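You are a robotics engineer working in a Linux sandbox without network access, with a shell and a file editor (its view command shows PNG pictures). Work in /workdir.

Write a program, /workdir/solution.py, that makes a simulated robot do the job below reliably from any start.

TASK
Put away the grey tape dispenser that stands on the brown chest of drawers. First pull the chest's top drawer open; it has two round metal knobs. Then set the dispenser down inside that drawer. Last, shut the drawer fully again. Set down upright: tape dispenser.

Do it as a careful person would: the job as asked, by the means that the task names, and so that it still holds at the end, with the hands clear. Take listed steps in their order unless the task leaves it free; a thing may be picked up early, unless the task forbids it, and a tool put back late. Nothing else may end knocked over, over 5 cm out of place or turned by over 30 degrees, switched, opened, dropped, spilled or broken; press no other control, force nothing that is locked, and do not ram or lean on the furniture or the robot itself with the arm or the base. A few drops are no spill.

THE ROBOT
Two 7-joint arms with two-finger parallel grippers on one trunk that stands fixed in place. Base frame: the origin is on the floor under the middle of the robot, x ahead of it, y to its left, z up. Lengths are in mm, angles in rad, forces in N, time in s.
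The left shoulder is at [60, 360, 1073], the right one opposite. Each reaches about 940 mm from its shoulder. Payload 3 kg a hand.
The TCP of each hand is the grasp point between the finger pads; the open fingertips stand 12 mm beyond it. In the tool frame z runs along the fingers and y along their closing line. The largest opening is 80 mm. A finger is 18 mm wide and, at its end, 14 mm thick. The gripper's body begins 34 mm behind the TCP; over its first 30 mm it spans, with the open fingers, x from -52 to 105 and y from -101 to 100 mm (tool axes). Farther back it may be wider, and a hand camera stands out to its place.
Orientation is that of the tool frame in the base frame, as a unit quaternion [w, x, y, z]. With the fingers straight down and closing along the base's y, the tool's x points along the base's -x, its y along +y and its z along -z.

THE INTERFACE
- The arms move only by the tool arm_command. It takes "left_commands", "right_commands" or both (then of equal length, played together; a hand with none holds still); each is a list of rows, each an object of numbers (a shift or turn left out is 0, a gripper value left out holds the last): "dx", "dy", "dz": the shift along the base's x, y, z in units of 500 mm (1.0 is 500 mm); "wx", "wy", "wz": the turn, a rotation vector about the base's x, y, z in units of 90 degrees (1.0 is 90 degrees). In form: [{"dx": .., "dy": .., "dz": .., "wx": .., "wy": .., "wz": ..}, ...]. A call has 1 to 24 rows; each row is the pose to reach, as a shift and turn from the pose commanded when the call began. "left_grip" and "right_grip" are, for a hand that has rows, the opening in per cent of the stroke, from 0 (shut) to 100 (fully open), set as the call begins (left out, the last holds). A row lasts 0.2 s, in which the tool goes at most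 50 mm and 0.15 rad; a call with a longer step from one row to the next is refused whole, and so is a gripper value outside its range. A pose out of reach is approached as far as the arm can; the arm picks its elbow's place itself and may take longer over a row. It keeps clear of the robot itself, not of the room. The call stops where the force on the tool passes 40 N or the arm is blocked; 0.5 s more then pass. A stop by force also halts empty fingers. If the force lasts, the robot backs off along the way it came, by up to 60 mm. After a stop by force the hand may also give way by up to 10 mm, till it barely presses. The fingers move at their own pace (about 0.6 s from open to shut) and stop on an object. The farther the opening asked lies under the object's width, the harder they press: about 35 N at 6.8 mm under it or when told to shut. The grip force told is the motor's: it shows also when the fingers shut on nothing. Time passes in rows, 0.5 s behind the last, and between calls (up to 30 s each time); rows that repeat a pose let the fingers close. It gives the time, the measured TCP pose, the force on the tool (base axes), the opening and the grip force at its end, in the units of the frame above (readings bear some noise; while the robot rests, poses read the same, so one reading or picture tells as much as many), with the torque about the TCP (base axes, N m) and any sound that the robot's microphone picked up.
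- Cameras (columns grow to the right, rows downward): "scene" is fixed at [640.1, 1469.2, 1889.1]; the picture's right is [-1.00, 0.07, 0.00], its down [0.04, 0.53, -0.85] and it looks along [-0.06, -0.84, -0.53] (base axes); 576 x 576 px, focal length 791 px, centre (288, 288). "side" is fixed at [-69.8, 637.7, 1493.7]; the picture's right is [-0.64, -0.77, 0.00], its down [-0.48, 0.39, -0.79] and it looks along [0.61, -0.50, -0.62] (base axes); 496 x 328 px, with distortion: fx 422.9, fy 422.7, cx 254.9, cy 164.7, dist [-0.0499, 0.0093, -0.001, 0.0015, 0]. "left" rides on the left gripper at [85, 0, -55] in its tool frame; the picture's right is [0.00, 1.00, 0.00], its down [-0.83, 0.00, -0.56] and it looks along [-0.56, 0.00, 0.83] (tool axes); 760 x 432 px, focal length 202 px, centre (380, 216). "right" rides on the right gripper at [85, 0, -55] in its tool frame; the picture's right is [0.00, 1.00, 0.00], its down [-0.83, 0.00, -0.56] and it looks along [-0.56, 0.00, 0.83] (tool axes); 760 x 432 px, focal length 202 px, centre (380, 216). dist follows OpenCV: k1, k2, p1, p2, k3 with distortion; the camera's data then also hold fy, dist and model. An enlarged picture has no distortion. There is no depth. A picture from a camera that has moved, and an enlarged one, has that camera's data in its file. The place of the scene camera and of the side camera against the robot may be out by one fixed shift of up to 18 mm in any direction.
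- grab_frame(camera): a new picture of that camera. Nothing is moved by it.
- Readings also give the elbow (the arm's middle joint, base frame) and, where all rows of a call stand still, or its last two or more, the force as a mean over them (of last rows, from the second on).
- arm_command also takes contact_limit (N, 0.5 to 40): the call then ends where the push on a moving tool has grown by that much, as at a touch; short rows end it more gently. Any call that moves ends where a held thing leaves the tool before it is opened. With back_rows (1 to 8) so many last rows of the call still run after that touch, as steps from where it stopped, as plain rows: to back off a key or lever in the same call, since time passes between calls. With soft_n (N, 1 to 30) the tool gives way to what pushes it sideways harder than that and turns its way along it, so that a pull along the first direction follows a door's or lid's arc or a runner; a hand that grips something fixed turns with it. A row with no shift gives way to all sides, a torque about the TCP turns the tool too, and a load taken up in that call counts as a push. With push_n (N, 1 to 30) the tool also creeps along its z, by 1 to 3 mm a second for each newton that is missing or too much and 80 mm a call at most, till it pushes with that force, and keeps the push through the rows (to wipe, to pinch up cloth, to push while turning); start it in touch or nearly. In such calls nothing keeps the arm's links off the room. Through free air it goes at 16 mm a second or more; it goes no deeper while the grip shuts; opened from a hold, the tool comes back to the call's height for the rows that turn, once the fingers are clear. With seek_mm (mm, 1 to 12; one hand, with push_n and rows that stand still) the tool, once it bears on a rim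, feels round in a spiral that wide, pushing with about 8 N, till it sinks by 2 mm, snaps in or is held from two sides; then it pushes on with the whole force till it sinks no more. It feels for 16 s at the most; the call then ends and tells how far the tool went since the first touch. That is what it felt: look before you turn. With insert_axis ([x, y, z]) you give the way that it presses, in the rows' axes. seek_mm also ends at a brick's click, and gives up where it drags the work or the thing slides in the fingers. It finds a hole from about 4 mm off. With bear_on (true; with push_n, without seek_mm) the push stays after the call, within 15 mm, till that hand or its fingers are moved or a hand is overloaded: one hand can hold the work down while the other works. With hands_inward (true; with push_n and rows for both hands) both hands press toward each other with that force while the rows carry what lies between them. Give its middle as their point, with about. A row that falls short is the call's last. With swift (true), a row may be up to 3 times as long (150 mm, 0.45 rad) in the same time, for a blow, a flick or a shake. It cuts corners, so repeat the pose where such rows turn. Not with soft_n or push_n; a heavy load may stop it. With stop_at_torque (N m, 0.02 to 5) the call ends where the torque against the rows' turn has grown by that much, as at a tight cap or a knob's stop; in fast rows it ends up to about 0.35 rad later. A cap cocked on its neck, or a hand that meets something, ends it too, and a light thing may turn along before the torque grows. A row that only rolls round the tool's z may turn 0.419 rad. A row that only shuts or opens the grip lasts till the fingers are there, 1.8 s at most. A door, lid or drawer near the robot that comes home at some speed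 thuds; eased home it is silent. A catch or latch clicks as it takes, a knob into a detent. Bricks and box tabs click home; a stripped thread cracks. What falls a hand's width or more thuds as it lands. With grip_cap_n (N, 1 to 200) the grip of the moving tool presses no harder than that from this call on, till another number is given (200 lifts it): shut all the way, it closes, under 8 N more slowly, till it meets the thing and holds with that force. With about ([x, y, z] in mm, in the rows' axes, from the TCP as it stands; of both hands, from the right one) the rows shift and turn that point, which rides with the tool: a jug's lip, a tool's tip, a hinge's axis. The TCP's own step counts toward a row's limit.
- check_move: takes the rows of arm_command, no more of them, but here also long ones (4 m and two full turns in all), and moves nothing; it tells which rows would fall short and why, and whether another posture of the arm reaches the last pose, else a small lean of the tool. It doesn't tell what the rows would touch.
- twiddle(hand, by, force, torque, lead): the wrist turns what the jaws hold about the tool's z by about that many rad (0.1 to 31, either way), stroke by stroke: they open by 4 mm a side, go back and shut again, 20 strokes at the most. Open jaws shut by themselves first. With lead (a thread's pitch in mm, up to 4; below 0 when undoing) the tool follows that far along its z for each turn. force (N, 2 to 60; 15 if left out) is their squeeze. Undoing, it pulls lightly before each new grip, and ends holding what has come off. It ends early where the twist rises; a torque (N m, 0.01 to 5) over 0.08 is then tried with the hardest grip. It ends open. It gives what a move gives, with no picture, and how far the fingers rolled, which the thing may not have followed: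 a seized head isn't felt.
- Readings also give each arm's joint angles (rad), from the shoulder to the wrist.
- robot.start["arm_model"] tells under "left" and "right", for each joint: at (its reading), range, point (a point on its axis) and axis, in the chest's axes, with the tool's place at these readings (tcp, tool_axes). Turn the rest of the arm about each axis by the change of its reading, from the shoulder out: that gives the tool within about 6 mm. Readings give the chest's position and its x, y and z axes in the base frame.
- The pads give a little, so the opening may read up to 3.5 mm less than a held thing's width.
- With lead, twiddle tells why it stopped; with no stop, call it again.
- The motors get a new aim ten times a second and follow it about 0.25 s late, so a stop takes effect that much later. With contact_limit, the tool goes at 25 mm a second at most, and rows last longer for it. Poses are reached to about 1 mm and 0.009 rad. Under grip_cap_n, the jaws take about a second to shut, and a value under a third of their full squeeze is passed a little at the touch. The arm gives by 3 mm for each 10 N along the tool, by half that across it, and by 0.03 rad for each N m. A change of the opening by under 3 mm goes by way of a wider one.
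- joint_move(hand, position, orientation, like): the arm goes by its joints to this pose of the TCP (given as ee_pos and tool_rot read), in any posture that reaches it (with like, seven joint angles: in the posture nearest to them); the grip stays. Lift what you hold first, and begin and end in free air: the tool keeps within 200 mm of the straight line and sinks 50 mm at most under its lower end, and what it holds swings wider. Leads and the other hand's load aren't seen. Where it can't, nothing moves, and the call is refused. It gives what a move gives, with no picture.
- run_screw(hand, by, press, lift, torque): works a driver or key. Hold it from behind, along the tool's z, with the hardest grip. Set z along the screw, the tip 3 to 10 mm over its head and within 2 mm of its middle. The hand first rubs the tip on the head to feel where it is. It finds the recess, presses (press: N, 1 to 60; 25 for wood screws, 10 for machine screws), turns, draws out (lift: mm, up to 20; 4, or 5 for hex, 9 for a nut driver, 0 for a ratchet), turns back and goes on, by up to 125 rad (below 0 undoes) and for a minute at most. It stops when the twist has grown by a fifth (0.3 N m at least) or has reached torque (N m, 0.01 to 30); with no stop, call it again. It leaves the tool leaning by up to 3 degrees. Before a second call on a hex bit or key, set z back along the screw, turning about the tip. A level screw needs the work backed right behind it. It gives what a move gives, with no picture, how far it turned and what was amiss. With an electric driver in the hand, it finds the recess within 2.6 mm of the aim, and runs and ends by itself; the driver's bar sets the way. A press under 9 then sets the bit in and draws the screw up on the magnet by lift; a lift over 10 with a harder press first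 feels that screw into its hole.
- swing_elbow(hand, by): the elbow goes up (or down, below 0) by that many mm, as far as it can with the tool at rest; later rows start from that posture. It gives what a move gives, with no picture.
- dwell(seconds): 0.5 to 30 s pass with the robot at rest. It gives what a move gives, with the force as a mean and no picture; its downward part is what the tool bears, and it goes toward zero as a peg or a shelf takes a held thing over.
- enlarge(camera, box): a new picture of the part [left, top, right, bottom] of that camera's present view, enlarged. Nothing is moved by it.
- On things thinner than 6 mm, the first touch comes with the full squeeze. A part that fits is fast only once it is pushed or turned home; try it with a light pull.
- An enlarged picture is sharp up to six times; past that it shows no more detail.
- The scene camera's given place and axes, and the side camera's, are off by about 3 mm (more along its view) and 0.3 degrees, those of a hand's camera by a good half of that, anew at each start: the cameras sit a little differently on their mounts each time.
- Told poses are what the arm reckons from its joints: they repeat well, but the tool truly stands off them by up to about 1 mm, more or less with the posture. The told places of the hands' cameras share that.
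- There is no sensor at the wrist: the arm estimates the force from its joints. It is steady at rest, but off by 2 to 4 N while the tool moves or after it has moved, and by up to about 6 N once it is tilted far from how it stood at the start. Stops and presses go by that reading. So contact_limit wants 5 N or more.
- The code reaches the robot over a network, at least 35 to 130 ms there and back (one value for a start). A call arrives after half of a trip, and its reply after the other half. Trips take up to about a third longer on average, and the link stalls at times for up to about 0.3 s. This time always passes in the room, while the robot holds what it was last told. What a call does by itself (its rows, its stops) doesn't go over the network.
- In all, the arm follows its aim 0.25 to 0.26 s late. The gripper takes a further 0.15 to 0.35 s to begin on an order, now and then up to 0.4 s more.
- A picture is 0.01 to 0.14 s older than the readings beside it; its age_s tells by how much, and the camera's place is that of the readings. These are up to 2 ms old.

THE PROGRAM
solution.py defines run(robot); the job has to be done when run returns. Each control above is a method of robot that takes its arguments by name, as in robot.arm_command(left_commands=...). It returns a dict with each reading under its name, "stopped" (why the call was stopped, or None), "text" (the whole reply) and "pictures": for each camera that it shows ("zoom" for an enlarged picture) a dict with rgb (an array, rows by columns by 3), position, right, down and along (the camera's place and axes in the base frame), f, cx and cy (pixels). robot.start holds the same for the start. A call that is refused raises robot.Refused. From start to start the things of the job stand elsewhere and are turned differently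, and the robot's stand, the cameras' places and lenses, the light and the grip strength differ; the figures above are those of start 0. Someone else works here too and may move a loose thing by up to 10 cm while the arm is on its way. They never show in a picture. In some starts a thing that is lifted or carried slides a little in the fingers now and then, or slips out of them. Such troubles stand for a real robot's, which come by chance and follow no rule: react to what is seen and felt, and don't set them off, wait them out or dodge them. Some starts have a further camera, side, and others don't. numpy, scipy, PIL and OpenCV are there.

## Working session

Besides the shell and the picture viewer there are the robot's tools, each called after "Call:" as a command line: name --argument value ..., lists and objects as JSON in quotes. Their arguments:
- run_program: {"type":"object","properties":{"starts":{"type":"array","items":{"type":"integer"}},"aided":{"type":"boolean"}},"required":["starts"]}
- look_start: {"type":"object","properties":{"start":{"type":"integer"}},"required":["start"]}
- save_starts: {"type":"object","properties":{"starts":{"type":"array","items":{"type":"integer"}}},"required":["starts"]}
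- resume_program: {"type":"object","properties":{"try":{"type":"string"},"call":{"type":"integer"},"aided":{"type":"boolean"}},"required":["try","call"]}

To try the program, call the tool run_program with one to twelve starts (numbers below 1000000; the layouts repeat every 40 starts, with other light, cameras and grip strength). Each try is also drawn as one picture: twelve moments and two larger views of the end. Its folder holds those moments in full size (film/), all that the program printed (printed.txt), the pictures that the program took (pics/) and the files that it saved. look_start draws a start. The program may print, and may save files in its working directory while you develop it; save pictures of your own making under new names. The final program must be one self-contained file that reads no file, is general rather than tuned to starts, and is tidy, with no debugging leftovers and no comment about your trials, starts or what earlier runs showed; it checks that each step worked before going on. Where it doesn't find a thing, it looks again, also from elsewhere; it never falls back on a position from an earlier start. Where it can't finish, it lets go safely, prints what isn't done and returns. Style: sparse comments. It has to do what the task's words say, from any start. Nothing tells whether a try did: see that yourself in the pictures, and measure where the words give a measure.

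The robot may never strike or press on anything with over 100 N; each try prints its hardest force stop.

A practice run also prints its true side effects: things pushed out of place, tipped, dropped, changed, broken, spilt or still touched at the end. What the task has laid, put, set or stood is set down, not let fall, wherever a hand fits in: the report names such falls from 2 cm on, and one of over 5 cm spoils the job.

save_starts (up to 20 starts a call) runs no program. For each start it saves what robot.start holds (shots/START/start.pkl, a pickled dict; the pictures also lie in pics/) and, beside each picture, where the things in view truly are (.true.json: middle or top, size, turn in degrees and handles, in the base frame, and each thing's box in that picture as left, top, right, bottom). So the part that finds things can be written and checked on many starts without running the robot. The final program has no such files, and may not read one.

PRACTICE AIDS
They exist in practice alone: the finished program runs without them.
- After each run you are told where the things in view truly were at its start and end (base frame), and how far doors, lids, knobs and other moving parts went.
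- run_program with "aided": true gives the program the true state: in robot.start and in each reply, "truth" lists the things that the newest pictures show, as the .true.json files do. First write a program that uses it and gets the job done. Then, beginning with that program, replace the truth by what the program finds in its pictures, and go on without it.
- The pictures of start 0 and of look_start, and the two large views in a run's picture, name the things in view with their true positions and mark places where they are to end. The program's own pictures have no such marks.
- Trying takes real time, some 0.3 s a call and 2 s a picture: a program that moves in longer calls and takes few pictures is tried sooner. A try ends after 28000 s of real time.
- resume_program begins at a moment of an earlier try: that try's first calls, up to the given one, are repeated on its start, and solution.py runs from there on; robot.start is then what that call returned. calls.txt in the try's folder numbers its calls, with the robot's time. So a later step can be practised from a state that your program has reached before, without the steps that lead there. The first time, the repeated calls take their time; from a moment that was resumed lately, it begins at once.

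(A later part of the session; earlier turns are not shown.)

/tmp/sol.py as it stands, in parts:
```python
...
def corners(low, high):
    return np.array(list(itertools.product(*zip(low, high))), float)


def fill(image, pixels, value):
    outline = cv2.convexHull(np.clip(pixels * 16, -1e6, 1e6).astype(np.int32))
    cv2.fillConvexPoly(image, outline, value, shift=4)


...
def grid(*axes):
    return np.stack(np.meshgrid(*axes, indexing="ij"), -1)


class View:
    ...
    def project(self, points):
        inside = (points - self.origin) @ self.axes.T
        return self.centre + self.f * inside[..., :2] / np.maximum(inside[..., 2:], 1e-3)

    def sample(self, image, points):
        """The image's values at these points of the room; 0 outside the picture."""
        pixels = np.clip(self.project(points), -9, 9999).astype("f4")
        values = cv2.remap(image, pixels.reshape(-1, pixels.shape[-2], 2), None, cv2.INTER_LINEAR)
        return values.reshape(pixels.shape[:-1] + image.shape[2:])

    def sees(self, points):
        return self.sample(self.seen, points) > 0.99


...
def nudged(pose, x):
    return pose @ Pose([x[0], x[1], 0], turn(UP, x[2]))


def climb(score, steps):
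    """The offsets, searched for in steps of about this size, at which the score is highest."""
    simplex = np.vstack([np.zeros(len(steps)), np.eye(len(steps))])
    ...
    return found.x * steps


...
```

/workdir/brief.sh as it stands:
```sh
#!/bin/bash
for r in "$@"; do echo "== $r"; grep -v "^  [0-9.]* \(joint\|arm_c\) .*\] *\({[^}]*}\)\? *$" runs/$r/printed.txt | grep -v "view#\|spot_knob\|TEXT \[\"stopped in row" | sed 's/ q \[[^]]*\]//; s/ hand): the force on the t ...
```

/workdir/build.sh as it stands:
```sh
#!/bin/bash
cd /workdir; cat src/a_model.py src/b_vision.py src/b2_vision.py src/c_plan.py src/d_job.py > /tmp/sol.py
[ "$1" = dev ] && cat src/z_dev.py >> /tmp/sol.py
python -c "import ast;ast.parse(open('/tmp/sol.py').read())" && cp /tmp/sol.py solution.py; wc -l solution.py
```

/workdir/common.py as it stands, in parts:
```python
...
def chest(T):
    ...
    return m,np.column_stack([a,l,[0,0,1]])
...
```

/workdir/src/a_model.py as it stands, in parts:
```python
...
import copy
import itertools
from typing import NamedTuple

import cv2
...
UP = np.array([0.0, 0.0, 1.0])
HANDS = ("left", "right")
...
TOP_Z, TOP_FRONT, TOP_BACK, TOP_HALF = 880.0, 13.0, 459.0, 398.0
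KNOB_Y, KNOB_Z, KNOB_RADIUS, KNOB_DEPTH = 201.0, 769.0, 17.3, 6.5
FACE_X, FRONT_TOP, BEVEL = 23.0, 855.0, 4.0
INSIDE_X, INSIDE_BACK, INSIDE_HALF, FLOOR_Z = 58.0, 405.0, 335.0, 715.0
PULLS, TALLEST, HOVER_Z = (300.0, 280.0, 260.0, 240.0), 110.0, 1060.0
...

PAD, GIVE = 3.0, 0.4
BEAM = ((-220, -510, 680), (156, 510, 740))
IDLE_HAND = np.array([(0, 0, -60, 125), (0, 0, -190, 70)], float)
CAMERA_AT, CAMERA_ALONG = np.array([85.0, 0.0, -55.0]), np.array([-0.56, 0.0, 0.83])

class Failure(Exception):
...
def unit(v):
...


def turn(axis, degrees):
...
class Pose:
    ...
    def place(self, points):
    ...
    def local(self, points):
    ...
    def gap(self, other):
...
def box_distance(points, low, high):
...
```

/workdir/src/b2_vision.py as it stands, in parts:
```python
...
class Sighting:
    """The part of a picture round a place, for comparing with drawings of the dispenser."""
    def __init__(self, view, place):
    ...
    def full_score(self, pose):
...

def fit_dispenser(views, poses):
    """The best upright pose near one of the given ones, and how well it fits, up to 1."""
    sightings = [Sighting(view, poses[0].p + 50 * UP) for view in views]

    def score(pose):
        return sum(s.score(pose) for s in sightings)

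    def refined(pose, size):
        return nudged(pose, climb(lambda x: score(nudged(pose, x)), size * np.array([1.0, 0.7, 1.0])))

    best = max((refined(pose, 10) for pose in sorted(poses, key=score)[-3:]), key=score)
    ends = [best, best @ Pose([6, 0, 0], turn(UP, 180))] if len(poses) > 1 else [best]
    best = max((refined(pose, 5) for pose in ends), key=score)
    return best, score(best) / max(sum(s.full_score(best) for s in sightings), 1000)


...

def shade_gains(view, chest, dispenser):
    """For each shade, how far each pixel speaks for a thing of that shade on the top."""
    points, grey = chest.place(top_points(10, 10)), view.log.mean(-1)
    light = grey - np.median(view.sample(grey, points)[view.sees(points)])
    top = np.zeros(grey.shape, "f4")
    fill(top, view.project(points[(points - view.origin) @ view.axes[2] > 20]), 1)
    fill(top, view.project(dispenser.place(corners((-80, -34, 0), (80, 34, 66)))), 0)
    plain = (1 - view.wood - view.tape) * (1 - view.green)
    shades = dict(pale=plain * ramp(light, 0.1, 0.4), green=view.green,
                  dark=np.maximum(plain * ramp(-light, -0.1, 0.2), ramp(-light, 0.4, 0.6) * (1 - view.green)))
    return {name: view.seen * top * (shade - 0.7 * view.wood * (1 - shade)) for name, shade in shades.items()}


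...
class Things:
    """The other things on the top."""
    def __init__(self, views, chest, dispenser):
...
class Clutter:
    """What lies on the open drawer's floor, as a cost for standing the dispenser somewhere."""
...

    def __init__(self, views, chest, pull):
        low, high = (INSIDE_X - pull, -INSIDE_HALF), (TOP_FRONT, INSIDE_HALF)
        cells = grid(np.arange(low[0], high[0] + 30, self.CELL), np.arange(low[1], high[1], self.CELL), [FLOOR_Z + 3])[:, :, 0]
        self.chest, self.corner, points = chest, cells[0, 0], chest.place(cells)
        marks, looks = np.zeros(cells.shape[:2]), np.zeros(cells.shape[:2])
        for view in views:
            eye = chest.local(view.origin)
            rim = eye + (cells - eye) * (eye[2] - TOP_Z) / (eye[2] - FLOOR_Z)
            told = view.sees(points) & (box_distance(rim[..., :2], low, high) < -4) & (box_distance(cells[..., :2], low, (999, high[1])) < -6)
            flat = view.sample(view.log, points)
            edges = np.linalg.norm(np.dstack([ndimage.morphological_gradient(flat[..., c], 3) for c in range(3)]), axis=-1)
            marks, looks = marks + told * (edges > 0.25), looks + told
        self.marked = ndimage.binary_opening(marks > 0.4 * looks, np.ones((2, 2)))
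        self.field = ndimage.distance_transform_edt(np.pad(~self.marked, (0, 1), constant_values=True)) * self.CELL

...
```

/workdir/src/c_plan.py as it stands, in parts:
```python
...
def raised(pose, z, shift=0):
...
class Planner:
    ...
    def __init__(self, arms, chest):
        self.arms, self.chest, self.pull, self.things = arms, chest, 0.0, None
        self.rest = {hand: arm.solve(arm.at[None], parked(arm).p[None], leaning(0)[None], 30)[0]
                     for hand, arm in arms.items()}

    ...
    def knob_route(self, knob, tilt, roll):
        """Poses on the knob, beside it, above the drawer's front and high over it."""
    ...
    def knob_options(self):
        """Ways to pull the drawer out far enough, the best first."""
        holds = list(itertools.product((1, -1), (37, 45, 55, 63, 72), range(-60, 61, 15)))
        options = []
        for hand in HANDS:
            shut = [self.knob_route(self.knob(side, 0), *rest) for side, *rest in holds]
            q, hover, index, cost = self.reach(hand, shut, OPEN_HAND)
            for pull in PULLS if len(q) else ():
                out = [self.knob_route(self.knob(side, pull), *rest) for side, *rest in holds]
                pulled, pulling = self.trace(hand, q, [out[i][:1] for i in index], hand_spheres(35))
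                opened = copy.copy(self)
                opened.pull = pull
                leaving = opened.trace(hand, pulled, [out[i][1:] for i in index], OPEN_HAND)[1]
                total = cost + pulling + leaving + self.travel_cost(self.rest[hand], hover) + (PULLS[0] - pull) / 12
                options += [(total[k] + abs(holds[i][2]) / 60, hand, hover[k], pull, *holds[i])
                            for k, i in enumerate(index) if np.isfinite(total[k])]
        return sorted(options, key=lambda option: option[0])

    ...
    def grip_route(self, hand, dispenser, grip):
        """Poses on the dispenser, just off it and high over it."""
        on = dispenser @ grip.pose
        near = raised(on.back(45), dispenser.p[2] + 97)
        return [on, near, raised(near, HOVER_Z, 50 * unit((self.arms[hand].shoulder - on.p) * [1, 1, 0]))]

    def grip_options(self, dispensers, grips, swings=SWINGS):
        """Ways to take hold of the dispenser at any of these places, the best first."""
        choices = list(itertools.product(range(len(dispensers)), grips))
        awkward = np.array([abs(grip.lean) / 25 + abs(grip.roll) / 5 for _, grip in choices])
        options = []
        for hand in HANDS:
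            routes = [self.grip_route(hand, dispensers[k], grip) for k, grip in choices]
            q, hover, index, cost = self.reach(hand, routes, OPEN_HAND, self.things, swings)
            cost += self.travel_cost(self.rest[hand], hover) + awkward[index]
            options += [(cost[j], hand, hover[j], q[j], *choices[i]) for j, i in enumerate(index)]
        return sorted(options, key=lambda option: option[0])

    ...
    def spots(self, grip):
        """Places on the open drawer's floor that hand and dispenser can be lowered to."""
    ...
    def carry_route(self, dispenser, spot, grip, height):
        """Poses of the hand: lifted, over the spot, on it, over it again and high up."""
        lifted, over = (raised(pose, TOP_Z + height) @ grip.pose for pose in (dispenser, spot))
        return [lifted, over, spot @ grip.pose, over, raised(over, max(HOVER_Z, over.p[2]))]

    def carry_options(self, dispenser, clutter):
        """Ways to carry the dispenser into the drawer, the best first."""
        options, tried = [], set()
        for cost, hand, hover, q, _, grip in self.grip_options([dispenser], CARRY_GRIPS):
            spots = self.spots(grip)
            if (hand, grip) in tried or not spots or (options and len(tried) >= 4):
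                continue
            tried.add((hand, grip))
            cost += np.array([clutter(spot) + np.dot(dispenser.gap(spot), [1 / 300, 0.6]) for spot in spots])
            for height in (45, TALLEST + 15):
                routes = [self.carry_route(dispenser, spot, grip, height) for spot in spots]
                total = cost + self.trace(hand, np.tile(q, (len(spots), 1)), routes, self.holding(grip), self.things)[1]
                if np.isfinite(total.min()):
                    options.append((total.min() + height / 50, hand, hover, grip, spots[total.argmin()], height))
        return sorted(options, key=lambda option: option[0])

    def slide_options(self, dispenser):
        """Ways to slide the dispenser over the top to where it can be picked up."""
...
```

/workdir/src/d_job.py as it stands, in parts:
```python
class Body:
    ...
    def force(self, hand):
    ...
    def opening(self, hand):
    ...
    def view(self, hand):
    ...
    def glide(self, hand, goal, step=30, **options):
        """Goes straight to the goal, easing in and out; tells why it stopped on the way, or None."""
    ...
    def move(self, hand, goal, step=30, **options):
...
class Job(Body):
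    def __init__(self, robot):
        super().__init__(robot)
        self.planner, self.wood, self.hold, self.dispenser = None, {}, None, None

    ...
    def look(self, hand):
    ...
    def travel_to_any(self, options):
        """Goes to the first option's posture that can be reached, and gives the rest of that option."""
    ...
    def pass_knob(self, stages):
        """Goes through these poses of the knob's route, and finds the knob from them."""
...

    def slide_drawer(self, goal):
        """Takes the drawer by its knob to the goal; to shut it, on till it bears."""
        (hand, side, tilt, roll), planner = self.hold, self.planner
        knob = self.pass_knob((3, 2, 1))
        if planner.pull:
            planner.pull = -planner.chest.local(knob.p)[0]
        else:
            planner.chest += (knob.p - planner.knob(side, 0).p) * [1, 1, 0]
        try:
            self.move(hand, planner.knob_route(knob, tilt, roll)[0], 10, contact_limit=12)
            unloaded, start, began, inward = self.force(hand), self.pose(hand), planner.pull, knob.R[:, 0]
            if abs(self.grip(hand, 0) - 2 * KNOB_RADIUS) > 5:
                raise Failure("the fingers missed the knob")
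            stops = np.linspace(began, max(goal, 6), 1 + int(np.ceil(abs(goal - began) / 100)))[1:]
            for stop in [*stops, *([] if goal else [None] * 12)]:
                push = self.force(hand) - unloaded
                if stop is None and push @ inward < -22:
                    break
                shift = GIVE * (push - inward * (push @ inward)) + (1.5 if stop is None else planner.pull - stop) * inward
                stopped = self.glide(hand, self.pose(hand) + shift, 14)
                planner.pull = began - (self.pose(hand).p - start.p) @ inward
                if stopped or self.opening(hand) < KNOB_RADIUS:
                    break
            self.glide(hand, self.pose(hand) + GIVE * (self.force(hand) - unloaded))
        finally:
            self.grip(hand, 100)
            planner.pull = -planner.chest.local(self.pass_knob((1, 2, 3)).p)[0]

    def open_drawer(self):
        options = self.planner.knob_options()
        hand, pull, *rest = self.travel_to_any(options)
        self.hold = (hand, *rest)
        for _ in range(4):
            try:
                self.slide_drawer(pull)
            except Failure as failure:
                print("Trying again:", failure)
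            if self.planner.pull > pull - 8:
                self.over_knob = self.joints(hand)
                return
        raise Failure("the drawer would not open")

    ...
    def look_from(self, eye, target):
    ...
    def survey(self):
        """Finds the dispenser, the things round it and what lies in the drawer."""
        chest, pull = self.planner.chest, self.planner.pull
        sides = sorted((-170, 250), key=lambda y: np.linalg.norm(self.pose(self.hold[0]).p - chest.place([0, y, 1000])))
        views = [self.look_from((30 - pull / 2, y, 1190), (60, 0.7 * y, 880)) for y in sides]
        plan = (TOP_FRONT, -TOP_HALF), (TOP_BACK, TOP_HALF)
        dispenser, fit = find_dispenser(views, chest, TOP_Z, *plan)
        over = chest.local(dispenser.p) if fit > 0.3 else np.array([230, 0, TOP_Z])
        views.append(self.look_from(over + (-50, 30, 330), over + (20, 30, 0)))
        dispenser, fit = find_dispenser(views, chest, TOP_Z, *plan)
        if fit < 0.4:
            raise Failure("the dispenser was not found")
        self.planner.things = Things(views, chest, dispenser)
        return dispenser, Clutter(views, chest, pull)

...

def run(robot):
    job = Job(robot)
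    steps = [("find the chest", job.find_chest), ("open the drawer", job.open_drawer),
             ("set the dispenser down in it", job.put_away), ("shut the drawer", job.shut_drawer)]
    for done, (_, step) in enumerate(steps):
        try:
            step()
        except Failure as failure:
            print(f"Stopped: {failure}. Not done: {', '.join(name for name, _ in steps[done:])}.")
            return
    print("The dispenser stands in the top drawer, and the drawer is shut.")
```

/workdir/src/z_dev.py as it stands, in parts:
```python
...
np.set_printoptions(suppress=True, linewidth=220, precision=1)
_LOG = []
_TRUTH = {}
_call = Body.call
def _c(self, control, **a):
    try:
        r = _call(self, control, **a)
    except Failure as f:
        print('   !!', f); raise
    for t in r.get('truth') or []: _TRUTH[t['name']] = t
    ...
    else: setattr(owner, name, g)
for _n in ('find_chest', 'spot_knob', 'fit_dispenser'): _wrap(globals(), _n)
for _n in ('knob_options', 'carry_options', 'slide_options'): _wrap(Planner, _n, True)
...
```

View /workdir/pics/gain.png

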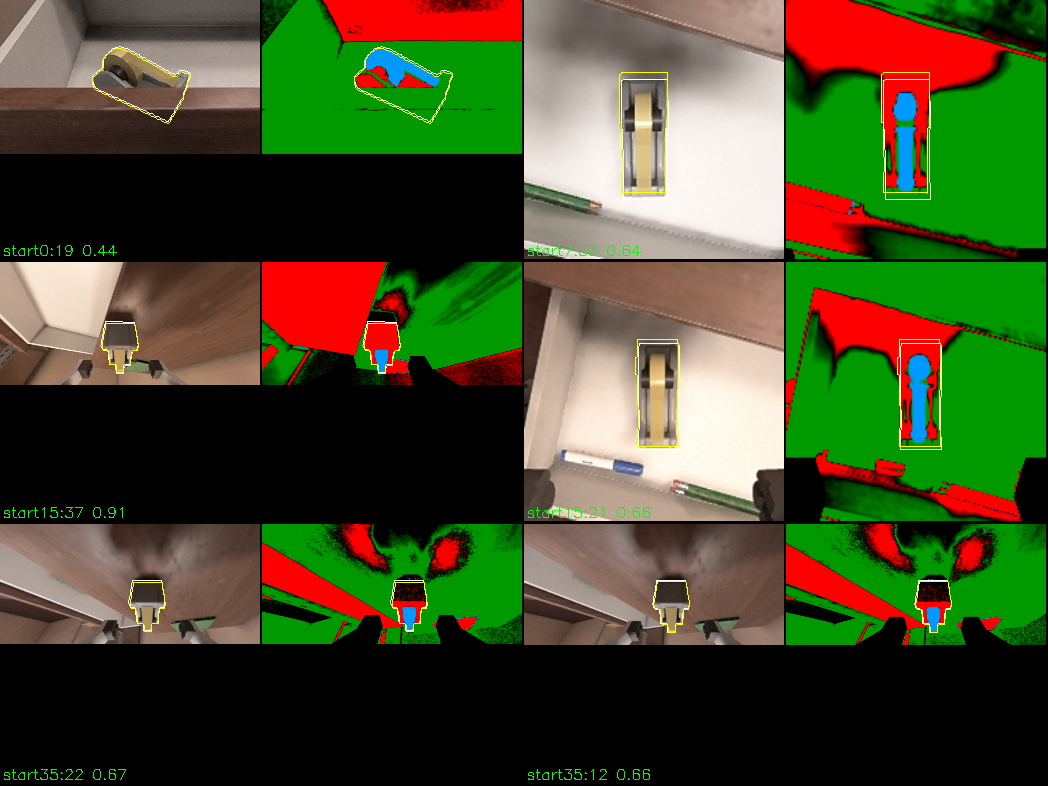

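```bash
cd /workdir && cp -r src /tmp/src_v2 && python - <<'E'
s=open('src/b2_vision.py').read()
old=s[s.index("def fit_dispenser(views, poses):"):s.index("def shade_gains")]
new='''def fit_dispenser(views, poses, step=5):
    """The best pose near one of the given ones, and how well it fits, up to 1."""
    sightings = [Sighting(view, poses[0].p + 50 * UP) for view in views]

    def score(pose):
        return sum(s.score(pose) for s in sightings)

    def refined(pose, size):
        return nudged(pose, climb(lambda x: score(nudged(pose, x)), size * np.array([1.0, 0.7, 1.0])))

    best = refined(max((refined(pose, step) for pose in sorted(poses, key=score)[-3:]), key=score), step / 2)
    return best, score(best) / max(sum(s.full_score(best) for s in sightings), 1000)


def find_dispenser(views, chest, pull):
    """The dispenser on the top or in the open drawer, and how well it fits."""
    found = []
    for level, front, back, half in ((TOP_Z, TOP_FRONT, TOP_BACK, TOP_HALF), (FLOOR_Z, INSIDE_X - pull, FACE_X, INSIDE_HALF)):
        points = chest.place(grid(np.arange(front, back, 4), np.arange(-half, half, 4), [level + 60])[:, :, 0])
        votes = sum(np.sqrt(cv2.GaussianBlur(view.sample(view.tape, points), (0, 0), 6)) for view in views)
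        middle = points[np.unravel_index(votes.argmax(), votes.shape)] - 60 * UP
        rough = fit_dispenser(views, [nudged(Pose(middle, turn(UP, a)), (-10, 0, 0)) for a in range(0, 360, 15)], 10)[0]
        found.append(fit_dispenser(views, [rough, nudged(rough, (6, 0, 180))]))
    return max(found, key=lambda result: result[1])


def in_drawer(dispenser):
    return dispenser.p[2] < FRONT_TOP


def blank_out(image, view, dispenser):
    fill(image, view.project(dispenser.place(corners((-82, -36, 0), (82, 36, 66)))), 0)


'''
s=s.replace(old,new)
s=s.replace("    fill(top, view.project(dispenser.place(corners((-80, -34, 0), (80, 34, 66)))), 0)\n","    blank_out(top, view, dispenser)\n")
s=s.replace("    def __init__(self, views, chest, pull):\n        low, high","    def __init__(self, views, chest, pull, dispenser):\n        low, high")
s=s.replace('''            told = view.sees(points) & (box_distance(rim[..., :2], low, high) < -4) & (box_distance(cells[..., :2], low, (999, high[1])) < -6)
''','''            seen = view.seen.copy()
            blank_out(seen, view, dispenser)
            told = ((view.sample(seen, points) > 0.99) & (box_distance(rim[..., :2], low, high) < -4)
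                    & (box_distance(cells[..., :2], low, (999, high[1])) < -6))
''')
open('src/b2_vision.py','w').write(s)

s=open('src/c_plan.py').read()
s=s.replace("        self.arms, self.chest, self.pull, self.things = arms, chest, 0.0, None\n","        self.arms, self.chest, self.pull, self.things, self.tries = arms, chest, 0.0, None, Counter()\n")
old=s[s.index("        on = dispenser @ grip.pose\n        near ="):s.index("    def grip_options")]
new='''        on, leeway = dispenser @ grip.pose, 0 if in_drawer(dispenser) else 45
        near = raised(on.back(leeway), dispenser.p[2] + 97)
        return [on, near, raised(near, HOVER_Z, leeway * unit((self.arms[hand].shoulder - on.p) * [1, 1, 0]))]

'''
s=s.replace(old,new)
s=s.replace('''        awkward = np.array([abs(grip.lean) / 25 + abs(grip.roll) / 5 for _, grip in choices])
        options = []
        for hand in HANDS:
''','''        options = []
        for hand in HANDS:
            awkward = np.array([abs(grip.lean) / 25 + abs(grip.roll) / 5 + 2 * max(0, self.tries[hand, grip] - 1)
                                for _, grip in choices])
''')
s=s.replace("lifted, over = (raised(pose, TOP_Z + height) @ grip.pose for pose in (dispenser, spot))","lifted, over = (raised(pose, dispenser.p[2] + height) @ grip.pose for pose in (dispenser, spot))")
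s=s.replace("            spots = self.spots(grip)\n","            spots = self.spots(grip) + [dispenser] * in_drawer(dispenser)\n")
open('src/c_plan.py','w').write(s)

s=open('src/a_model.py').read()
s=s.replace("import itertools\n","import itertools\nfrom collections import Counter\n")
s=s.replace("INSIDE_X, INSIDE_BACK, INSIDE_HALF, FLOOR_Z = 58.0, 405.0, 335.0, 715.0","INSIDE_X, INSIDE_HALF, FLOOR_Z = 58.0, 335.0, 715.0")
s=s.replace("CAMERA_AT, CAMERA_ALONG = np.array([85.0, 0.0, -55.0]), np.array([-0.56, 0.0, 0.83])","CAMERA_AT = np.array([85.0, 0.0, -55.0])")
s=s.replace("PAD, GIVE = 3.0, 0.4","PAD, GIVE, GOOD_FIT = 3.0, 0.3, 0.45")
open('src/a_model.py','w').write(s)

s=open('src/b2_vision.py').read()
s=s.replace("return dispenser.p[2] < FRONT_TOP","return bool(dispenser.p[2] < FRONT_TOP)")
open('src/b2_vision.py','w').write(s)

s=open('src/d_job.py').read()
s=s.replace("self.planner, self.wood, self.hold, self.dispenser = None, {}, None, None","self.planner, self.wood, self.hold, self.over_knob, self.set_down = None, {}, None, None, False")
old=s[s.index("    def slide_drawer(self, goal):"):s.index("    def open_drawer")]
new='''    def drag(self, hand, pull, unloaded):
        """Moves the held knob to this pull, yielding sideways; tells whether it went freely."""
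        inward, push, start = self.planner.chest.R[:, 0], self.force(hand) - unloaded, self.pose(hand)
        stopped = self.glide(hand, start + GIVE * (push - inward * (push @ inward)) + (self.planner.pull - pull) * inward, 14)
        self.planner.pull -= (self.pose(hand).p - start.p) @ inward
        return not stopped and self.opening(hand) > KNOB_RADIUS

    def ease_home(self, hand, unloaded):
        """Creeps inward till the drawer's catch has clicked or the drawer bears."""
        steps = 12
        while steps and (unloaded - self.force(hand)) @ self.planner.chest.R[:, 0] < 22:
            steps = min(steps - 1, 2 if "click" in self.state["text"] else steps)
            if not self.drag(hand, self.planner.pull - 1.5, unloaded):
                break

    def slide_drawer(self, goal):
        """Takes the drawer by its knob to this pull, lets go and looks where it stands."""
        (hand, side, tilt, roll), planner = self.hold, self.planner
        knob = self.pass_knob((3, 2, 1))
        if planner.pull:
            planner.pull = -planner.chest.local(knob.p)[0]
        else:
            planner.chest += (knob.p - planner.knob(side, 0).p) * [1, 1, 0]
        try:
            self.move(hand, planner.knob_route(knob, tilt, roll)[0], 10, contact_limit=12)
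            unloaded = self.force(hand)
            if abs(self.grip(hand, 0) - 2 * KNOB_RADIUS) > 5:
                raise Failure("the fingers missed the knob")
            stages = np.linspace(planner.pull, max(goal, 6), 1 + int(np.ceil(abs(goal - planner.pull) / 100)))[1:]
            if all(self.drag(hand, pull, unloaded) for pull in stages) and not goal:
                self.ease_home(hand, unloaded)
            self.glide(hand, self.pose(hand) + GIVE * (self.force(hand) - unloaded))
        finally:
            self.grip(hand, 100)
            planner.pull = -planner.chest.local(self.pass_knob((1, 2, 3)).p)[0]

'''
s=s.replace(old,new)
old=s[s.index("        plan = (TOP_FRONT, -TOP_HALF), (TOP_BACK, TOP_HALF)\n"):s.index("def run(robot)")]
new='''        dispenser, fit = find_dispenser(views, chest, pull)
        over = chest.local(dispenser.p) if fit > 0.3 else np.array([230, 0, TOP_Z])
        views.append(self.look_from((over[0] - 50, over[1] + 30, 1210), over + (20, 30, 0)))
        dispenser, fit = find_dispenser(views, chest, pull)
        if fit < GOOD_FIT:
            raise Failure("the dispenser was not found")
        self.planner.things = Things(views, chest, dispenser)
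        return dispenser, Clutter(views, chest, pull, dispenser)

    def holds(self, hand):
        return 33 < self.opening(hand) < 68

    def take_dispenser(self, hand, dispenser, grip):
        self.planner.tries[hand, grip] += 1
        for stage in (2, 1):
            self.move(hand, self.planner.grip_route(hand, dispenser, grip)[stage], 15)
            seen, fit = fit_dispenser([self.look(hand)], [dispenser])
            if fit < GOOD_FIT or np.any(dispenser.gap(seen) > (15, 0.2)):
                raise Failure("the dispenser is no longer where it was")
            dispenser = seen
        self.move(hand, dispenser @ grip.pose, 10, contact_limit=10)
        self.grip(hand, 0)
        if not self.holds(hand):
            raise Failure("the fingers missed the dispenser")
        return dispenser

    def let_go(self, hand):
        self.grip(hand, 100)
        if self.pose(hand).p[2] < HOVER_Z - 20:
            self.glide(hand, self.pose(hand) + 45 * UP, 15)
            shift = 50 * unit((self.arms[hand].shoulder - self.pose(hand).p) * [1, 1, 0]) * (self.pose(hand).p[2] > TOP_Z)
            self.glide(hand, raised(self.pose(hand), HOVER_Z, shift))

    def slide(self, dispenser):
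        hand, grip, goal = self.travel_to_any(self.planner.slide_options(dispenser))
        try:
            self.take_dispenser(hand, dispenser, grip)
            self.move(hand, raised(goal @ grip._replace(roll=0).pose, self.pose(hand).p[2]), 8)
        finally:
            self.let_go(hand)

    def bring(self, hand, way, end):
        """Carries the dispenser along the way, and lowers it by touch to the end."""
        for pose in (*way, end + 20 * UP):
            self.move(hand, pose, 18)
            if not self.holds(hand):
                raise Failure("the dispenser slipped out of the fingers")
        touched = self.glide(hand, end + -12 * UP, 3, contact_limit=12)
        if not (touched and self.holds(hand)):
            raise Failure("the dispenser was not set down")

    def carry(self, dispenser, options):
        """Sets the dispenser down in the drawer, or else back where it stood; tells whether it is seen at its spot."""
        hand, grip, spot, height = self.travel_to_any(options)
        try:
            dispenser = self.take_dispenser(hand, dispenser, grip)
            lifted, over, down = self.planner.carry_route(dispenser, spot, grip, height)[:3]
            try:
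                self.set_down = False
                self.bring(hand, [lifted, over], down)
                self.set_down = True
            except Failure:
                if self.holds(hand):
                    self.glide(hand, raised(self.pose(hand), lifted.p[2]), 18)
                    self.glide(hand, lifted, 18)
                    self.glide(hand, raised(self.pose(hand), FLOOR_Z + 25), 8, contact_limit=12)
                raise
        finally:
            self.let_go(hand)
        seen, fit = fit_dispenser([self.look(hand)], [spot])
        return fit > GOOD_FIT and np.all(spot.gap(seen) < (25, 0.3))

    def put_away(self):
        for left in range(12, 0, -1):
            try:
                dispenser, clutter = self.survey()
                if in_drawer(dispenser) and self.set_down:
                    return
                options = self.planner.carry_options(dispenser, clutter)
                if in_drawer(dispenser) and (left == 1 or not options):
                    print("The dispenser slipped into the drawer and stands where it can't be taken up again.")
                    return
                if not options:
                    self.slide(dispenser)
                elif self.carry(dispenser, options):
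                    return
            except Failure as failure:
                print("Trying again:", failure)
        raise Failure("the dispenser could not be put into the drawer")


'''
s=s.replace(old,new)
open('src/d_job.py','w').write(s)

s=open('src/z_dev.py').read()
s=s.replace("_LOG = []\n","""_LOG = []
import builtins as _b
_F = []
def print(*a):
    if not _F: _F.append(open('log.txt', 'w'))
    _b.print(*a, file=_F[0], flush=True)
    if str(a[0]).startswith(('Trying', 'Stopped', 'The disp')): _b.print(' '.join(map(str, a))[:110])
""")
s=s.replace("for _n in ('find_chest', 'spot_knob', 'fit_dispenser')","for _n in ('find_chest', 'spot_knob', 'fit_dispenser', 'find_dispenser')")
open('src/z_dev.py','w').write(s)
E
sed -i 's/printed.txt/log.txt/' brief.sh; ./build.sh dev
```

```text
1159 solution.py
```

Call:
run_program --starts '[32,20,35,3,4,5]' --aided true

```text
start 32: the program ran to its end; ended at 333 s after 179 calls; force stops 0; side effects: none; picture: runs/013_start32/film.png
truly, at the start (base frame, mm): top supply chest drawer middle [755.0, 0.0, 749.0], slid to 0.0 (shut 0.0, open 343.0); tape dispenser middle [904.0, -122.0, 916.0], turned 1.0 degrees; folded cleaning cloth middle [827.0, -270.0, 890.0], turned -90.0 degrees; mug middle [747.0, 207.0, 927.0], turned -160.0 degrees; hole punch lever middle [920.0, 76.0, 938.0], turned to -0.0 degrees (shut 0.0, open 16.0)
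truly, at the end (base frame, mm): top supply chest drawer middle [755.0, 0.0, 749.0], slid to -0.0 (shut 0.0, open 343.0); tape dispenser middle [784.0, 139.0, 751.0], turned -46.0 degrees; mug middle [747.0, 207.0, 927.0], turned -160.0 degrees; marker pen middle [666.0, 262.0, 724.0], turned -86.0 degrees; pencil middle [661.0, 55.0, 726.0], turned -92.0 degrees; pencil middle [646.0, 56.0, 719.0], turned -93.0 degrees; pencil middle [661.0, 54.0, 719.0], turned -92.0 degrees; hole punch lever middle [920.0, 76.0, 938.0], turned to -0.0 degrees (shut 0.0, open 16.0); hole punch middle [920.0, 86.0, 899.0], turned 0.0 degrees
truly, parts that move: top supply chest drawer slides from 0 (shut) to 343 (open) mm: 0 at the start, 0 to 300.3 on the way, -0 at the end; hole punch lever turns from 0 (shut) to 16 (open) degrees: -0 at the start, -0 to -0 on the way, -0 at the end; second supply chest drawer slides from 0 (shut) to 343 (open) mm: 0 at the start, 0 to 0 on the way, 0 at the end
Trying again: the dispenser is no longer where it was
Trying again: the right hand stayed 154 mm from its goal (stopped in row 14 (right hand): the held thing left 
Trying again: the dispenser is no longer where it was
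Trying again: the dispenser is no longer where it was
Trying again: the dispenser is no longer where it was
The dispenser stands in the top drawer, and the drawer is shut.

start 20: the program ran to its end; ended at 136 s after 77 calls; force stops 0; side effects: none; picture: runs/013_start20/film.png
truly, at the start (base frame, mm): top supply chest drawer middle [705.0, -50.0, 749.0], slid to 0.0 (shut 0.0, open 343.0); tape dispenser middle [855.0, -85.0, 916.0], turned -164.0 degrees; mug middle [697.0, 238.0, 927.0], turned -160.0 degrees; folded cleaning cloth middle [777.0, -320.0, 890.0], turned -90.0 degrees; hole punch lever middle [870.0, 108.0, 938.0], turned to -0.0 degrees (shut 0.0, open 16.0); hole punch middle [870.0, 118.0, 899.0], turned 0.0 degrees
truly, at the end (base frame, mm): top supply chest drawer middle [705.0, -50.0, 749.0], slid to 0.0 (shut 0.0, open 343.0); tape dispenser middle [732.0, -51.0, 751.0], turned 120.0 degrees; mug middle [697.0, 238.0, 927.0], turned -160.0 degrees; hole punch lever middle [870.0, 108.0, 938.0], turned to -0.0 degrees (shut 0.0, open 16.0); hole punch middle [870.0, 118.0, 899.0], turned 0.0 degrees
truly, parts that move: top supply chest drawer slides from 0 (shut) to 343 (open) mm: 0 at the start, 0 to 259 on the way, 0 at the end; hole punch lever turns from 0 (shut) to 16 (open) degrees: -0 at the start, -0 to -0 on the way, -0 at the end; second supply chest drawer slides from 0 (shut) to 343 (open) mm: 0 at the start, 0 to 0 on the way, 0 at the end
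The dispenser stands in the top drawer, and the drawer is shut.

start 35: the program ran to its end; ended at 222 s after 114 calls; force stops 0; side effects: none; picture: runs/013_start35/film.png
truly, at the start (base frame, mm): top supply chest drawer middle [852.0, 4.0, 749.0], slid to 0.0 (shut 0.0, open 343.0); tape dispenser middle [831.0, -22.0, 916.0], turned -69.0 degrees; mug middle [659.0, 262.0, 927.0], turned -115.0 degrees; hole punch lever middle [874.0, 293.0, 938.0], turned to -0.0 degrees (shut 0.0, open 16.0); hole punch middle [866.0, 301.0, 899.0], turned 45.0 degrees
truly, at the end (base frame, mm): top supply chest drawer middle [852.0, 4.0, 749.0], slid to 0.0 (shut 0.0, open 343.0); tape dispenser middle [917.0, -32.0, 751.0], turned -90.0 degrees; folded cleaning cloth middle [1094.0, -136.0, 890.0], turned -45.0 degrees
truly, parts that move: top supply chest drawer slides from 0 (shut) to 343 (open) mm: 0 at the start, 0 to 298.5 on the way, 0 at the end; hole punch lever turns from 0 (shut) to 16 (open) degrees: -0 at the start, -0 to -0 on the way, -0 at the end; second supply chest drawer slides from 0 (shut) to 343 (open) mm: 0 at the start, 0 to 0 on the way, 0 at the end
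Trying again: the right hand stayed 56 mm from its goal (stopped in row 13 (right hand): the held thing left t
The dispenser stands in the top drawer, and the drawer is shut.

start 3: the program ran to its end; ended at 177 s after 96 calls; force stops 0; side effects: none; picture: runs/013_start3/film.png
truly, at the start (base frame, mm): top supply chest drawer middle [705.0, -50.0, 749.0], slid to 0.0 (shut 0.0, open 343.0); tape dispenser middle [732.0, -154.0, 916.0], turned 3.0 degrees; mug middle [639.0, 270.0, 927.0], turned -160.0 degrees; folded cleaning cloth middle [777.0, -320.0, 890.0], turned -90.0 degrees; hole punch lever middle [812.0, 140.0, 938.0], turned to -0.0 degrees (shut 0.0, open 16.0); hole punch middle [812.0, 150.0, 899.0], turned 0.0 degrees
truly, at the end (base frame, mm): top supply chest drawer middle [705.0, -50.0, 749.0], slid to -0.0 (shut 0.0, open 343.0); tape dispenser middle [712.0, 88.0, 751.0], turned -45.0 degrees; mug middle [639.0, 270.0, 927.0], turned -160.0 degrees; hole punch lever middle [812.0, 140.0, 938.0], turned to -0.0 degrees (shut 0.0, open 16.0); hole punch middle [812.0, 150.0, 899.0], turned 0.0 degrees
truly, parts that move: top supply chest drawer slides from 0 (shut) to 343 (open) mm: 0 at the start, 0 to 259.5 on the way, -0 at the end; hole punch lever turns from 0 (shut) to 16 (open) degrees: -0 at the start, -0 to -0 on the way, -0 at the end; second supply chest drawer slides from 0 (shut) to 343 (open) mm: 0 at the start, 0 to 0 on the way, 0 at the end
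Trying again: the dispenser slipped out of the fingers
The dispenser stands in the top drawer, and the drawer is shut.

start 4: the program ran to its end; ended at 181 s after 103 calls; force stops 0; side effects: none; picture: runs/013_start4/film.png
truly, at the start (base frame, mm): top supply chest drawer middle [817.0, 110.0, 749.0], slid to 0.0 (shut 0.0, open 343.0); tape dispenser middle [878.0, 44.0, 916.0], turned -139.0 degrees; mug middle [608.0, 307.0, 927.0], turned -115.0 degrees; hole punch lever middle [823.0, 337.0, 938.0], turned to -0.0 degrees (shut 0.0, open 16.0); hole punch middle [815.0, 344.0, 899.0], turned 45.0 degrees
truly, at the end (base frame, mm): top supply chest drawer middle [817.0, 110.0, 749.0], slid to 0.0 (shut 0.0, open 343.0); tape dispenser middle [900.0, 90.0, 751.0], turned -90.0 degrees; folded cleaning cloth middle [1059.0, -31.0, 890.0], turned -45.0 degrees
truly, parts that move: top supply chest drawer slides from 0 (shut) to 343 (open) mm: 0 at the start, 0 to 300.3 on the way, 0 at the end; hole punch lever turns from 0 (shut) to 16 (open) degrees: -0 at the start, -0 to -0 on the way, -0 at the end; second supply chest drawer slides from 0 (shut) to 343 (open) mm: 0 at the start, 0 to 0 on the way, 0 at the end
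Trying again: the dispenser is no longer where it was
Trying again: the dispenser is no longer where it was
Trying again: the dispenser was not found
The dispenser stands in the top drawer, and the drawer is shut.

start 5: the program ran to its end; ended at 235 s after 125 calls; force stops 0; side effects: none; picture: runs/013_start5/film.png
truly, at the start (base frame, mm): top supply chest drawer middle [817.0, 110.0, 749.0], slid to 0.0 (shut 0.0, open 343.0); tape dispenser middle [948.0, 206.0, 916.0], turned -161.0 degrees; mug middle [630.0, 375.0, 927.0], turned -115.0 degrees
truly, at the end (base frame, mm): top supply chest drawer middle [817.0, 110.0, 749.0], slid to -0.0 (shut 0.0, open 343.0); tape dispenser middle [800.0, 188.0, 751.0], turned -165.0 degrees; folded cleaning cloth middle [1059.0, -31.0, 890.0], turned -45.0 degrees; pencil middle [712.0, 82.0, 726.0], turned -47.0 degrees; pencil middle [700.0, 72.0, 719.0], turned -48.0 degrees; pencil middle [712.0, 82.0, 719.0], turned -47.0 degrees
truly, parts that move: top supply chest drawer slides from 0 (shut) to 343 (open) mm: 0 at the start, 0 to 298.5 on the way, -0 at the end; second supply chest drawer slides from 0 (shut) to 343 (open) mm: 0 at the start, 0 to 0 on the way, 0 at the end; hole punch lever turns from 0 (shut) to 16 (open) degrees: -0 at the start, -0 to -0 on the way, -0 at the end
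Trying again: the dispenser is no longer where it was
Trying again: the dispenser slipped out of the fingers
The dispenser stands in the top drawer, and the drawer is shut.
```

```bash
cd /workdir && cat > b2.sh <<'E'
#!/bin/bash
# condensed log between first survey and shutting
for r in "$@"; do echo "== $r"; awk '/find_dispenser/{f=1} f' runs/$r/log.txt | awk '/^\* fit_dispenser/{h=$0; next} /find_dispenser/{h=""} {if(h!="")print h; h=""; print}' | grep -v "joint\|spot_knob\|pass_knob\|^\* things\|TEXT \[.stopped" | sed 's/ q \[[^]]*\]//; s/ hand): the force on the tool changed.*//; s/; the commanded pose.*//; s/\[[-0-9., ]*\], Grip/Grip/' | cut -c1-170; done
E
chmod +x b2.sh; ./b2.sh 013_start32 | grep -v arm_c | head -70;  ./b2.sh 013_start4 | grep -v arm_c | head -40
```

```text
== 013_start32
* find_dispenser (<[ 903.1 -121.2  880. ] 1.0>, 0.78) 0.4s
  58.7 view#10 right ([904.0, -122.0, 916.0], 1.0, 0, [880.0, 952.0])
* find_dispenser (<[ 902.8 -120.9  880. ] 1.2>, 0.80) 0.5s
* carry_options () 0.1s
* slide_options (12, (7.42, right, Grip(lean=20, x=-65, z=35, flipped=False, roll=0), <[771.7 -73.8 880. ] 1.2>)) 1.5s
  63.1 view#11 right ([904.0, -122.0, 916.0], 1.0, 0, [880.0, 952.0])
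* fit_dispenser (<[ 904.6 -120.9  880. ] 0.1>, 0.89) 0.0s
  65.7 view#12 right ([908.0, -36.0, 916.0], -15.0, 0, [880.0, 952.0])
* fit_dispenser (<[1201.7  -61.2  880. ] 65.8>, 0.14) 0.1s
Trying again: the dispenser is no longer where it was
  71.5 view#13 right ([908.0, -36.0, 916.0], -15.0, 0, [880.0, 952.0])
  75.2 view#14 right ([908.0, -36.0, 916.0], -15.0, 0, [880.0, 952.0])
* find_dispenser (<[910.7 -36.1 880. ] -14.9>, 0.82) 0.4s
  78.7 view#15 right ([908.0, -36.0, 916.0], -15.0, 0, [880.0, 952.0])
* find_dispenser (<[908.  -34.5 880. ] -14.2>, 0.81) 0.5s
* carry_options () 0.1s
* slide_options (12, (8.49, right, Grip(lean=40, x=-65, z=35, flipped=True, roll=0), <[757.4 -99.6 880. ] -14.2>)) 1.5s
  85.4 view#16 right ([908.0, -36.0, 916.0], -15.0, 0, [880.0, 952.0])
* fit_dispenser (<[908.1 -36.8 880. ] -14.2>, 0.92) 0.0s
  88.0 view#17 right ([908.0, -36.0, 916.0], -15.0, 0, [880.0, 952.0])
* fit_dispenser (<[907.7 -36.9 880. ] -14.4>, 0.93) 0.0s
  110.2 view#18 right ([758.0, -100.0, 916.0], -14.0, 0, [880.0, 952.0])
  114.0 view#19 right ([758.0, -100.0, 916.0], -14.0, 0, [880.0, 952.0])
* find_dispenser (<[758.3 -99.7 880. ] -13.5>, 0.78) 0.4s
  116.8 view#20 right ([758.0, -100.0, 916.0], -14.0, 0, [880.0, 952.0])
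* find_dispenser (<[759.6 -99.2 880. ] -14.1>, 0.82) 0.6s
* carry_options (8, (3.37, right, Grip(lean=0, x=10, z=38, flipped=False, roll=0), <[500.8  68.5 715. ] -15.1>, 45)) 9.6s
  128.9 view#21 right ([758.0, -100.0, 916.0], -14.0, 0, [880.0, 952.0])
* fit_dispenser (<[758.1 -99.1 880. ] -14.4>, 0.90) 0.0s
  131.6 view#22 right ([758.0, -100.0, 916.0], -14.0, 0, [880.0, 952.0])
* fit_dispenser (<[757.7 -98.7 880. ] -14.1>, 0.91) 0.1s
Trying again: the right hand stayed 154 mm from its goal (stopped in row 14 (right hand): the held thing left the tool
  147.7 view#23 right ([650.0, -25.0, 916.0], -16.0, 0, [880.0, 952.0])
  152.2 view#24 right ([650.0, -25.0, 916.0], -16.0, 0, [880.0, 952.0])
* find_dispenser (<[650.  -25.5 880. ] -15.6>, 0.84) 0.4s
  155.4 view#25 right ([650.0, -25.0, 916.0], -16.0, 0, [880.0, 952.0])
* find_dispenser (<[649.9 -24.3 880. ] -16.2>, 0.81) 0.6s
* carry_options (8, (2.42, left, Grip(lean=0, x=10, z=38, flipped=False, roll=0), <[ 480.6 -141.5  715. ] -15.1>, 45)) 10.1s
  175.6 view#26 left ([650.0, -25.0, 916.0], -16.0, 0, [880.0, 952.0])
* fit_dispenser (<[650.  -26.4 880. ] -15.6>, 0.93) 0.0s
  179.0 view#27 left ([650.0, -25.0, 916.0], -16.0, 0, [880.0, 952.0])
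* fit_dispenser (<[629.6 -19.6 880. ] -15.4>, 0.70) 0.1s
Trying again: the dispenser is no longer where it was
  184.6 view#28 left ([650.0, -25.0, 916.0], -16.0, 0, [880.0, 952.0])
  188.0 view#29 left ([650.0, -25.0, 916.0], -16.0, 0, [880.0, 952.0])
* find_dispenser (<[598.6 -15.6 880. ] -10.1>, 0.53) 0.4s
  190.8 view#30 left ([650.0, -25.0, 916.0], -16.0, 0, [880.0, 952.0])
* find_dispenser (<[652.9 -26.1 880. ] -15.3>, 0.87) 0.6s
* carry_options (8, (2.42, left, Grip(lean=0, x=10, z=38, flipped=False, roll=0), <[ 480.6 -141.5  715. ] -15.1>, 45)) 8.5s
  202.1 view#31 left ([650.0, -25.0, 916.0], -16.0, 0, [880.0, 952.0])
* fit_dispenser (<[647.9 -25.6 880. ] -15.0>, 0.91) 0.0s
  204.8 view#32 left ([650.0, -25.0, 916.0], -16.0, 0, [880.0, 952.0])
* fit_dispenser (<[627.1 -18.9 880. ] -15.1>, 0.68) 0.1s
Trying again: the dispenser is no longer where it was
  210.4 view#33 left ([650.0, -25.0, 916.0], -16.0, 0, [880.0, 952.0])
  214.4 view#34 left ([650.0, -25.0, 916.0], -16.0, 0, [880.0, 952.0])
* find_dispenser (<[600.7 -15.6 880. ] -9.8>, 0.54) 0.5s
  218.1 view#35 left ([650.0, -25.0, 916.0], -16.0, 0, [880.0, 952.0])
* find_dispenser (<[650.9 -25.5 880. ] -15.6>, 0.87) 0.7s
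* carry_options (8, (2.55, right, Grip(lean=0, x=10, z=38, flipped=False, roll=0), <[498.  138.5 715. ] -30.1>, 45)) 9.1s
  237.5 view#36 right ([650.0, -25.0, 916.0], -16.0, 0, [880.0, 952.0])
* fit_dispenser (<[648.9 -23.4 880. ] -15.3>, 0.93) 0.0s
  240.9 view#37 right ([650.0, -25.0, 916.0], -16.0, 0, [880.0, 952.0])
* fit_dispenser (<[626.9 -17.6 880. ] -15.4>, 0.70) 0.1s
Trying again: the dispenser is no longer where it was
  246.4 view#38 right ([650.0, -25.0, 916.0], -16.0, 0, [880.0, 952.0])
  250.1 view#39 right ([650.0, -25.0, 916.0], -16.0, 0, [880.0, 952.0])
* find_dispenser (<[650.3 -24.5 880. ] -15.8>, 0.84) 0.4s
  252.5 view#40 right ([650.0, -25.0, 916.0], -16.0, 0, [880.0, 952.0])
== 013_start4
* find_dispenser (<[878.4  46.9 880. ] -139.9>, 0.69) 0.4s
  57.9 view#10 right ([878.0, 44.0, 916.0], -139.0, 0, [880.0, 952.0])
* find_dispenser (<[876.4  44.3 880. ] -138.7>, 0.73) 0.6s
* carry_options (6, (8.20, right, Grip(lean=-40, x=24, z=39, flipped=True, roll=0), <[642.7 -65.9 715. ] -89.7>, 45)) 3.0s
  64.1 view#11 right ([878.0, 44.0, 916.0], -139.0, 0, [880.0, 952.0])
* fit_dispenser (<[877.1  44.2 880. ] -137.9>, 0.83) 0.0s
  66.8 view#12 right ([819.0, 12.0, 916.0], -137.0, 0, [880.0, 952.0])
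* fit_dispenser (<[815.6   7.9 880. ] -136.9>, 0.80) 0.1s
Trying again: the dispenser is no longer where it was
  74.4 view#13 right ([819.0, 12.0, 916.0], -137.0, 0, [880.0, 952.0])
  77.6 view#14 right ([819.0, 12.0, 916.0], -137.0, 0, [880.0, 952.0])
* find_dispenser (<[778.2 -22.9 880. ] 41.6>, 0.41) 0.4s
  79.7 view#15 right ([819.0, 12.0, 916.0], -137.0, 0, [880.0, 952.0])
* find_dispenser (<[780.5 -23.7 880. ] 43.0>, 0.45) 0.6s
* carry_options (8, (3.58, right, Grip(lean=15, x=8, z=36, flipped=False, roll=0), <[ 721.5 -185.3  715. ] 90.3>, 45)) 8.3s
  90.6 view#16 right ([819.0, 12.0, 916.0], -137.0, 0, [880.0, 952.0])
* fit_dispenser (<[764.  -40.7 880. ] 45.2>, 0.42) 0.0s
Trying again: the dispenser is no longer where it was
  93.5 view#17 right ([819.0, 12.0, 916.0], -137.0, 0, [880.0, 952.0])
  96.6 view#18 right ([819.0, 12.0, 916.0], -137.0, 0, [880.0, 952.0])
* find_dispenser (<[779.2 -24.4 880. ] 45.2>, 0.41) 0.4s
  98.6 view#19 right ([819.0, 12.0, 916.0], -137.0, 0, [880.0, 952.0])
* find_dispenser (<[779.1 -25.4 880. ] 45.0>, 0.45) 0.6s
Trying again: the dispenser was not found
  101.7 view#20 right ([819.0, 12.0, 916.0], -137.0, 0, [880.0, 952.0])
  104.9 view#21 right ([819.0, 12.0, 916.0], -137.0, 0, [880.0, 952.0])
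* find_dispenser (<[778.  -23.9 880. ] 44.2>, 0.41) 0.4s
  107.7 view#22 right ([819.0, 12.0, 916.0], -137.0, 0, [880.0, 952.0])
* find_dispenser (<[818.4  11.8 880. ] -137.3>, 0.79) 0.6s
* carry_options (8, (4.29, right, Grip(lean=-30, x=22, z=39.5, flipped=True, roll=0), <[ 687.2 -120.5  715. ] -89.7>, 45)) 5.9s
  116.8 view#23 right ([819.0, 12.0, 916.0], -137.0, 0, [880.0, 952.0])
* fit_dispenser (<[819.2  12.  880. ] -136.3>, 0.86) 0.0s
  120.2 view#24 right ([819.0, 12.0, 916.0], -137.0, 0, [880.0, 952.0])
* fit_dispenser (<[820.7  12.1 880. ] -137.2>, 0.86) 0.0s
  144.3 view#25 right ([688.0, -122.0, 751.0], -90.0, 0, [715.0, 787.0])
* fit_dispenser (<[ 688.1 -121.6  715. ] -92.2>, 0.91) 0.0s
  146.2 view#26 right ([688.0, -122.0, 751.0], -90.0, 0, [715.0, 787.0])
  149.6 view#27 right ([688.0, -122.0, 751.0], -90.0, 0, [715.0, 787.0])
  151.6 view#28 right ([688.0, -122.0, 751.0], -90.0, 0, [715.0, 787.0])
```

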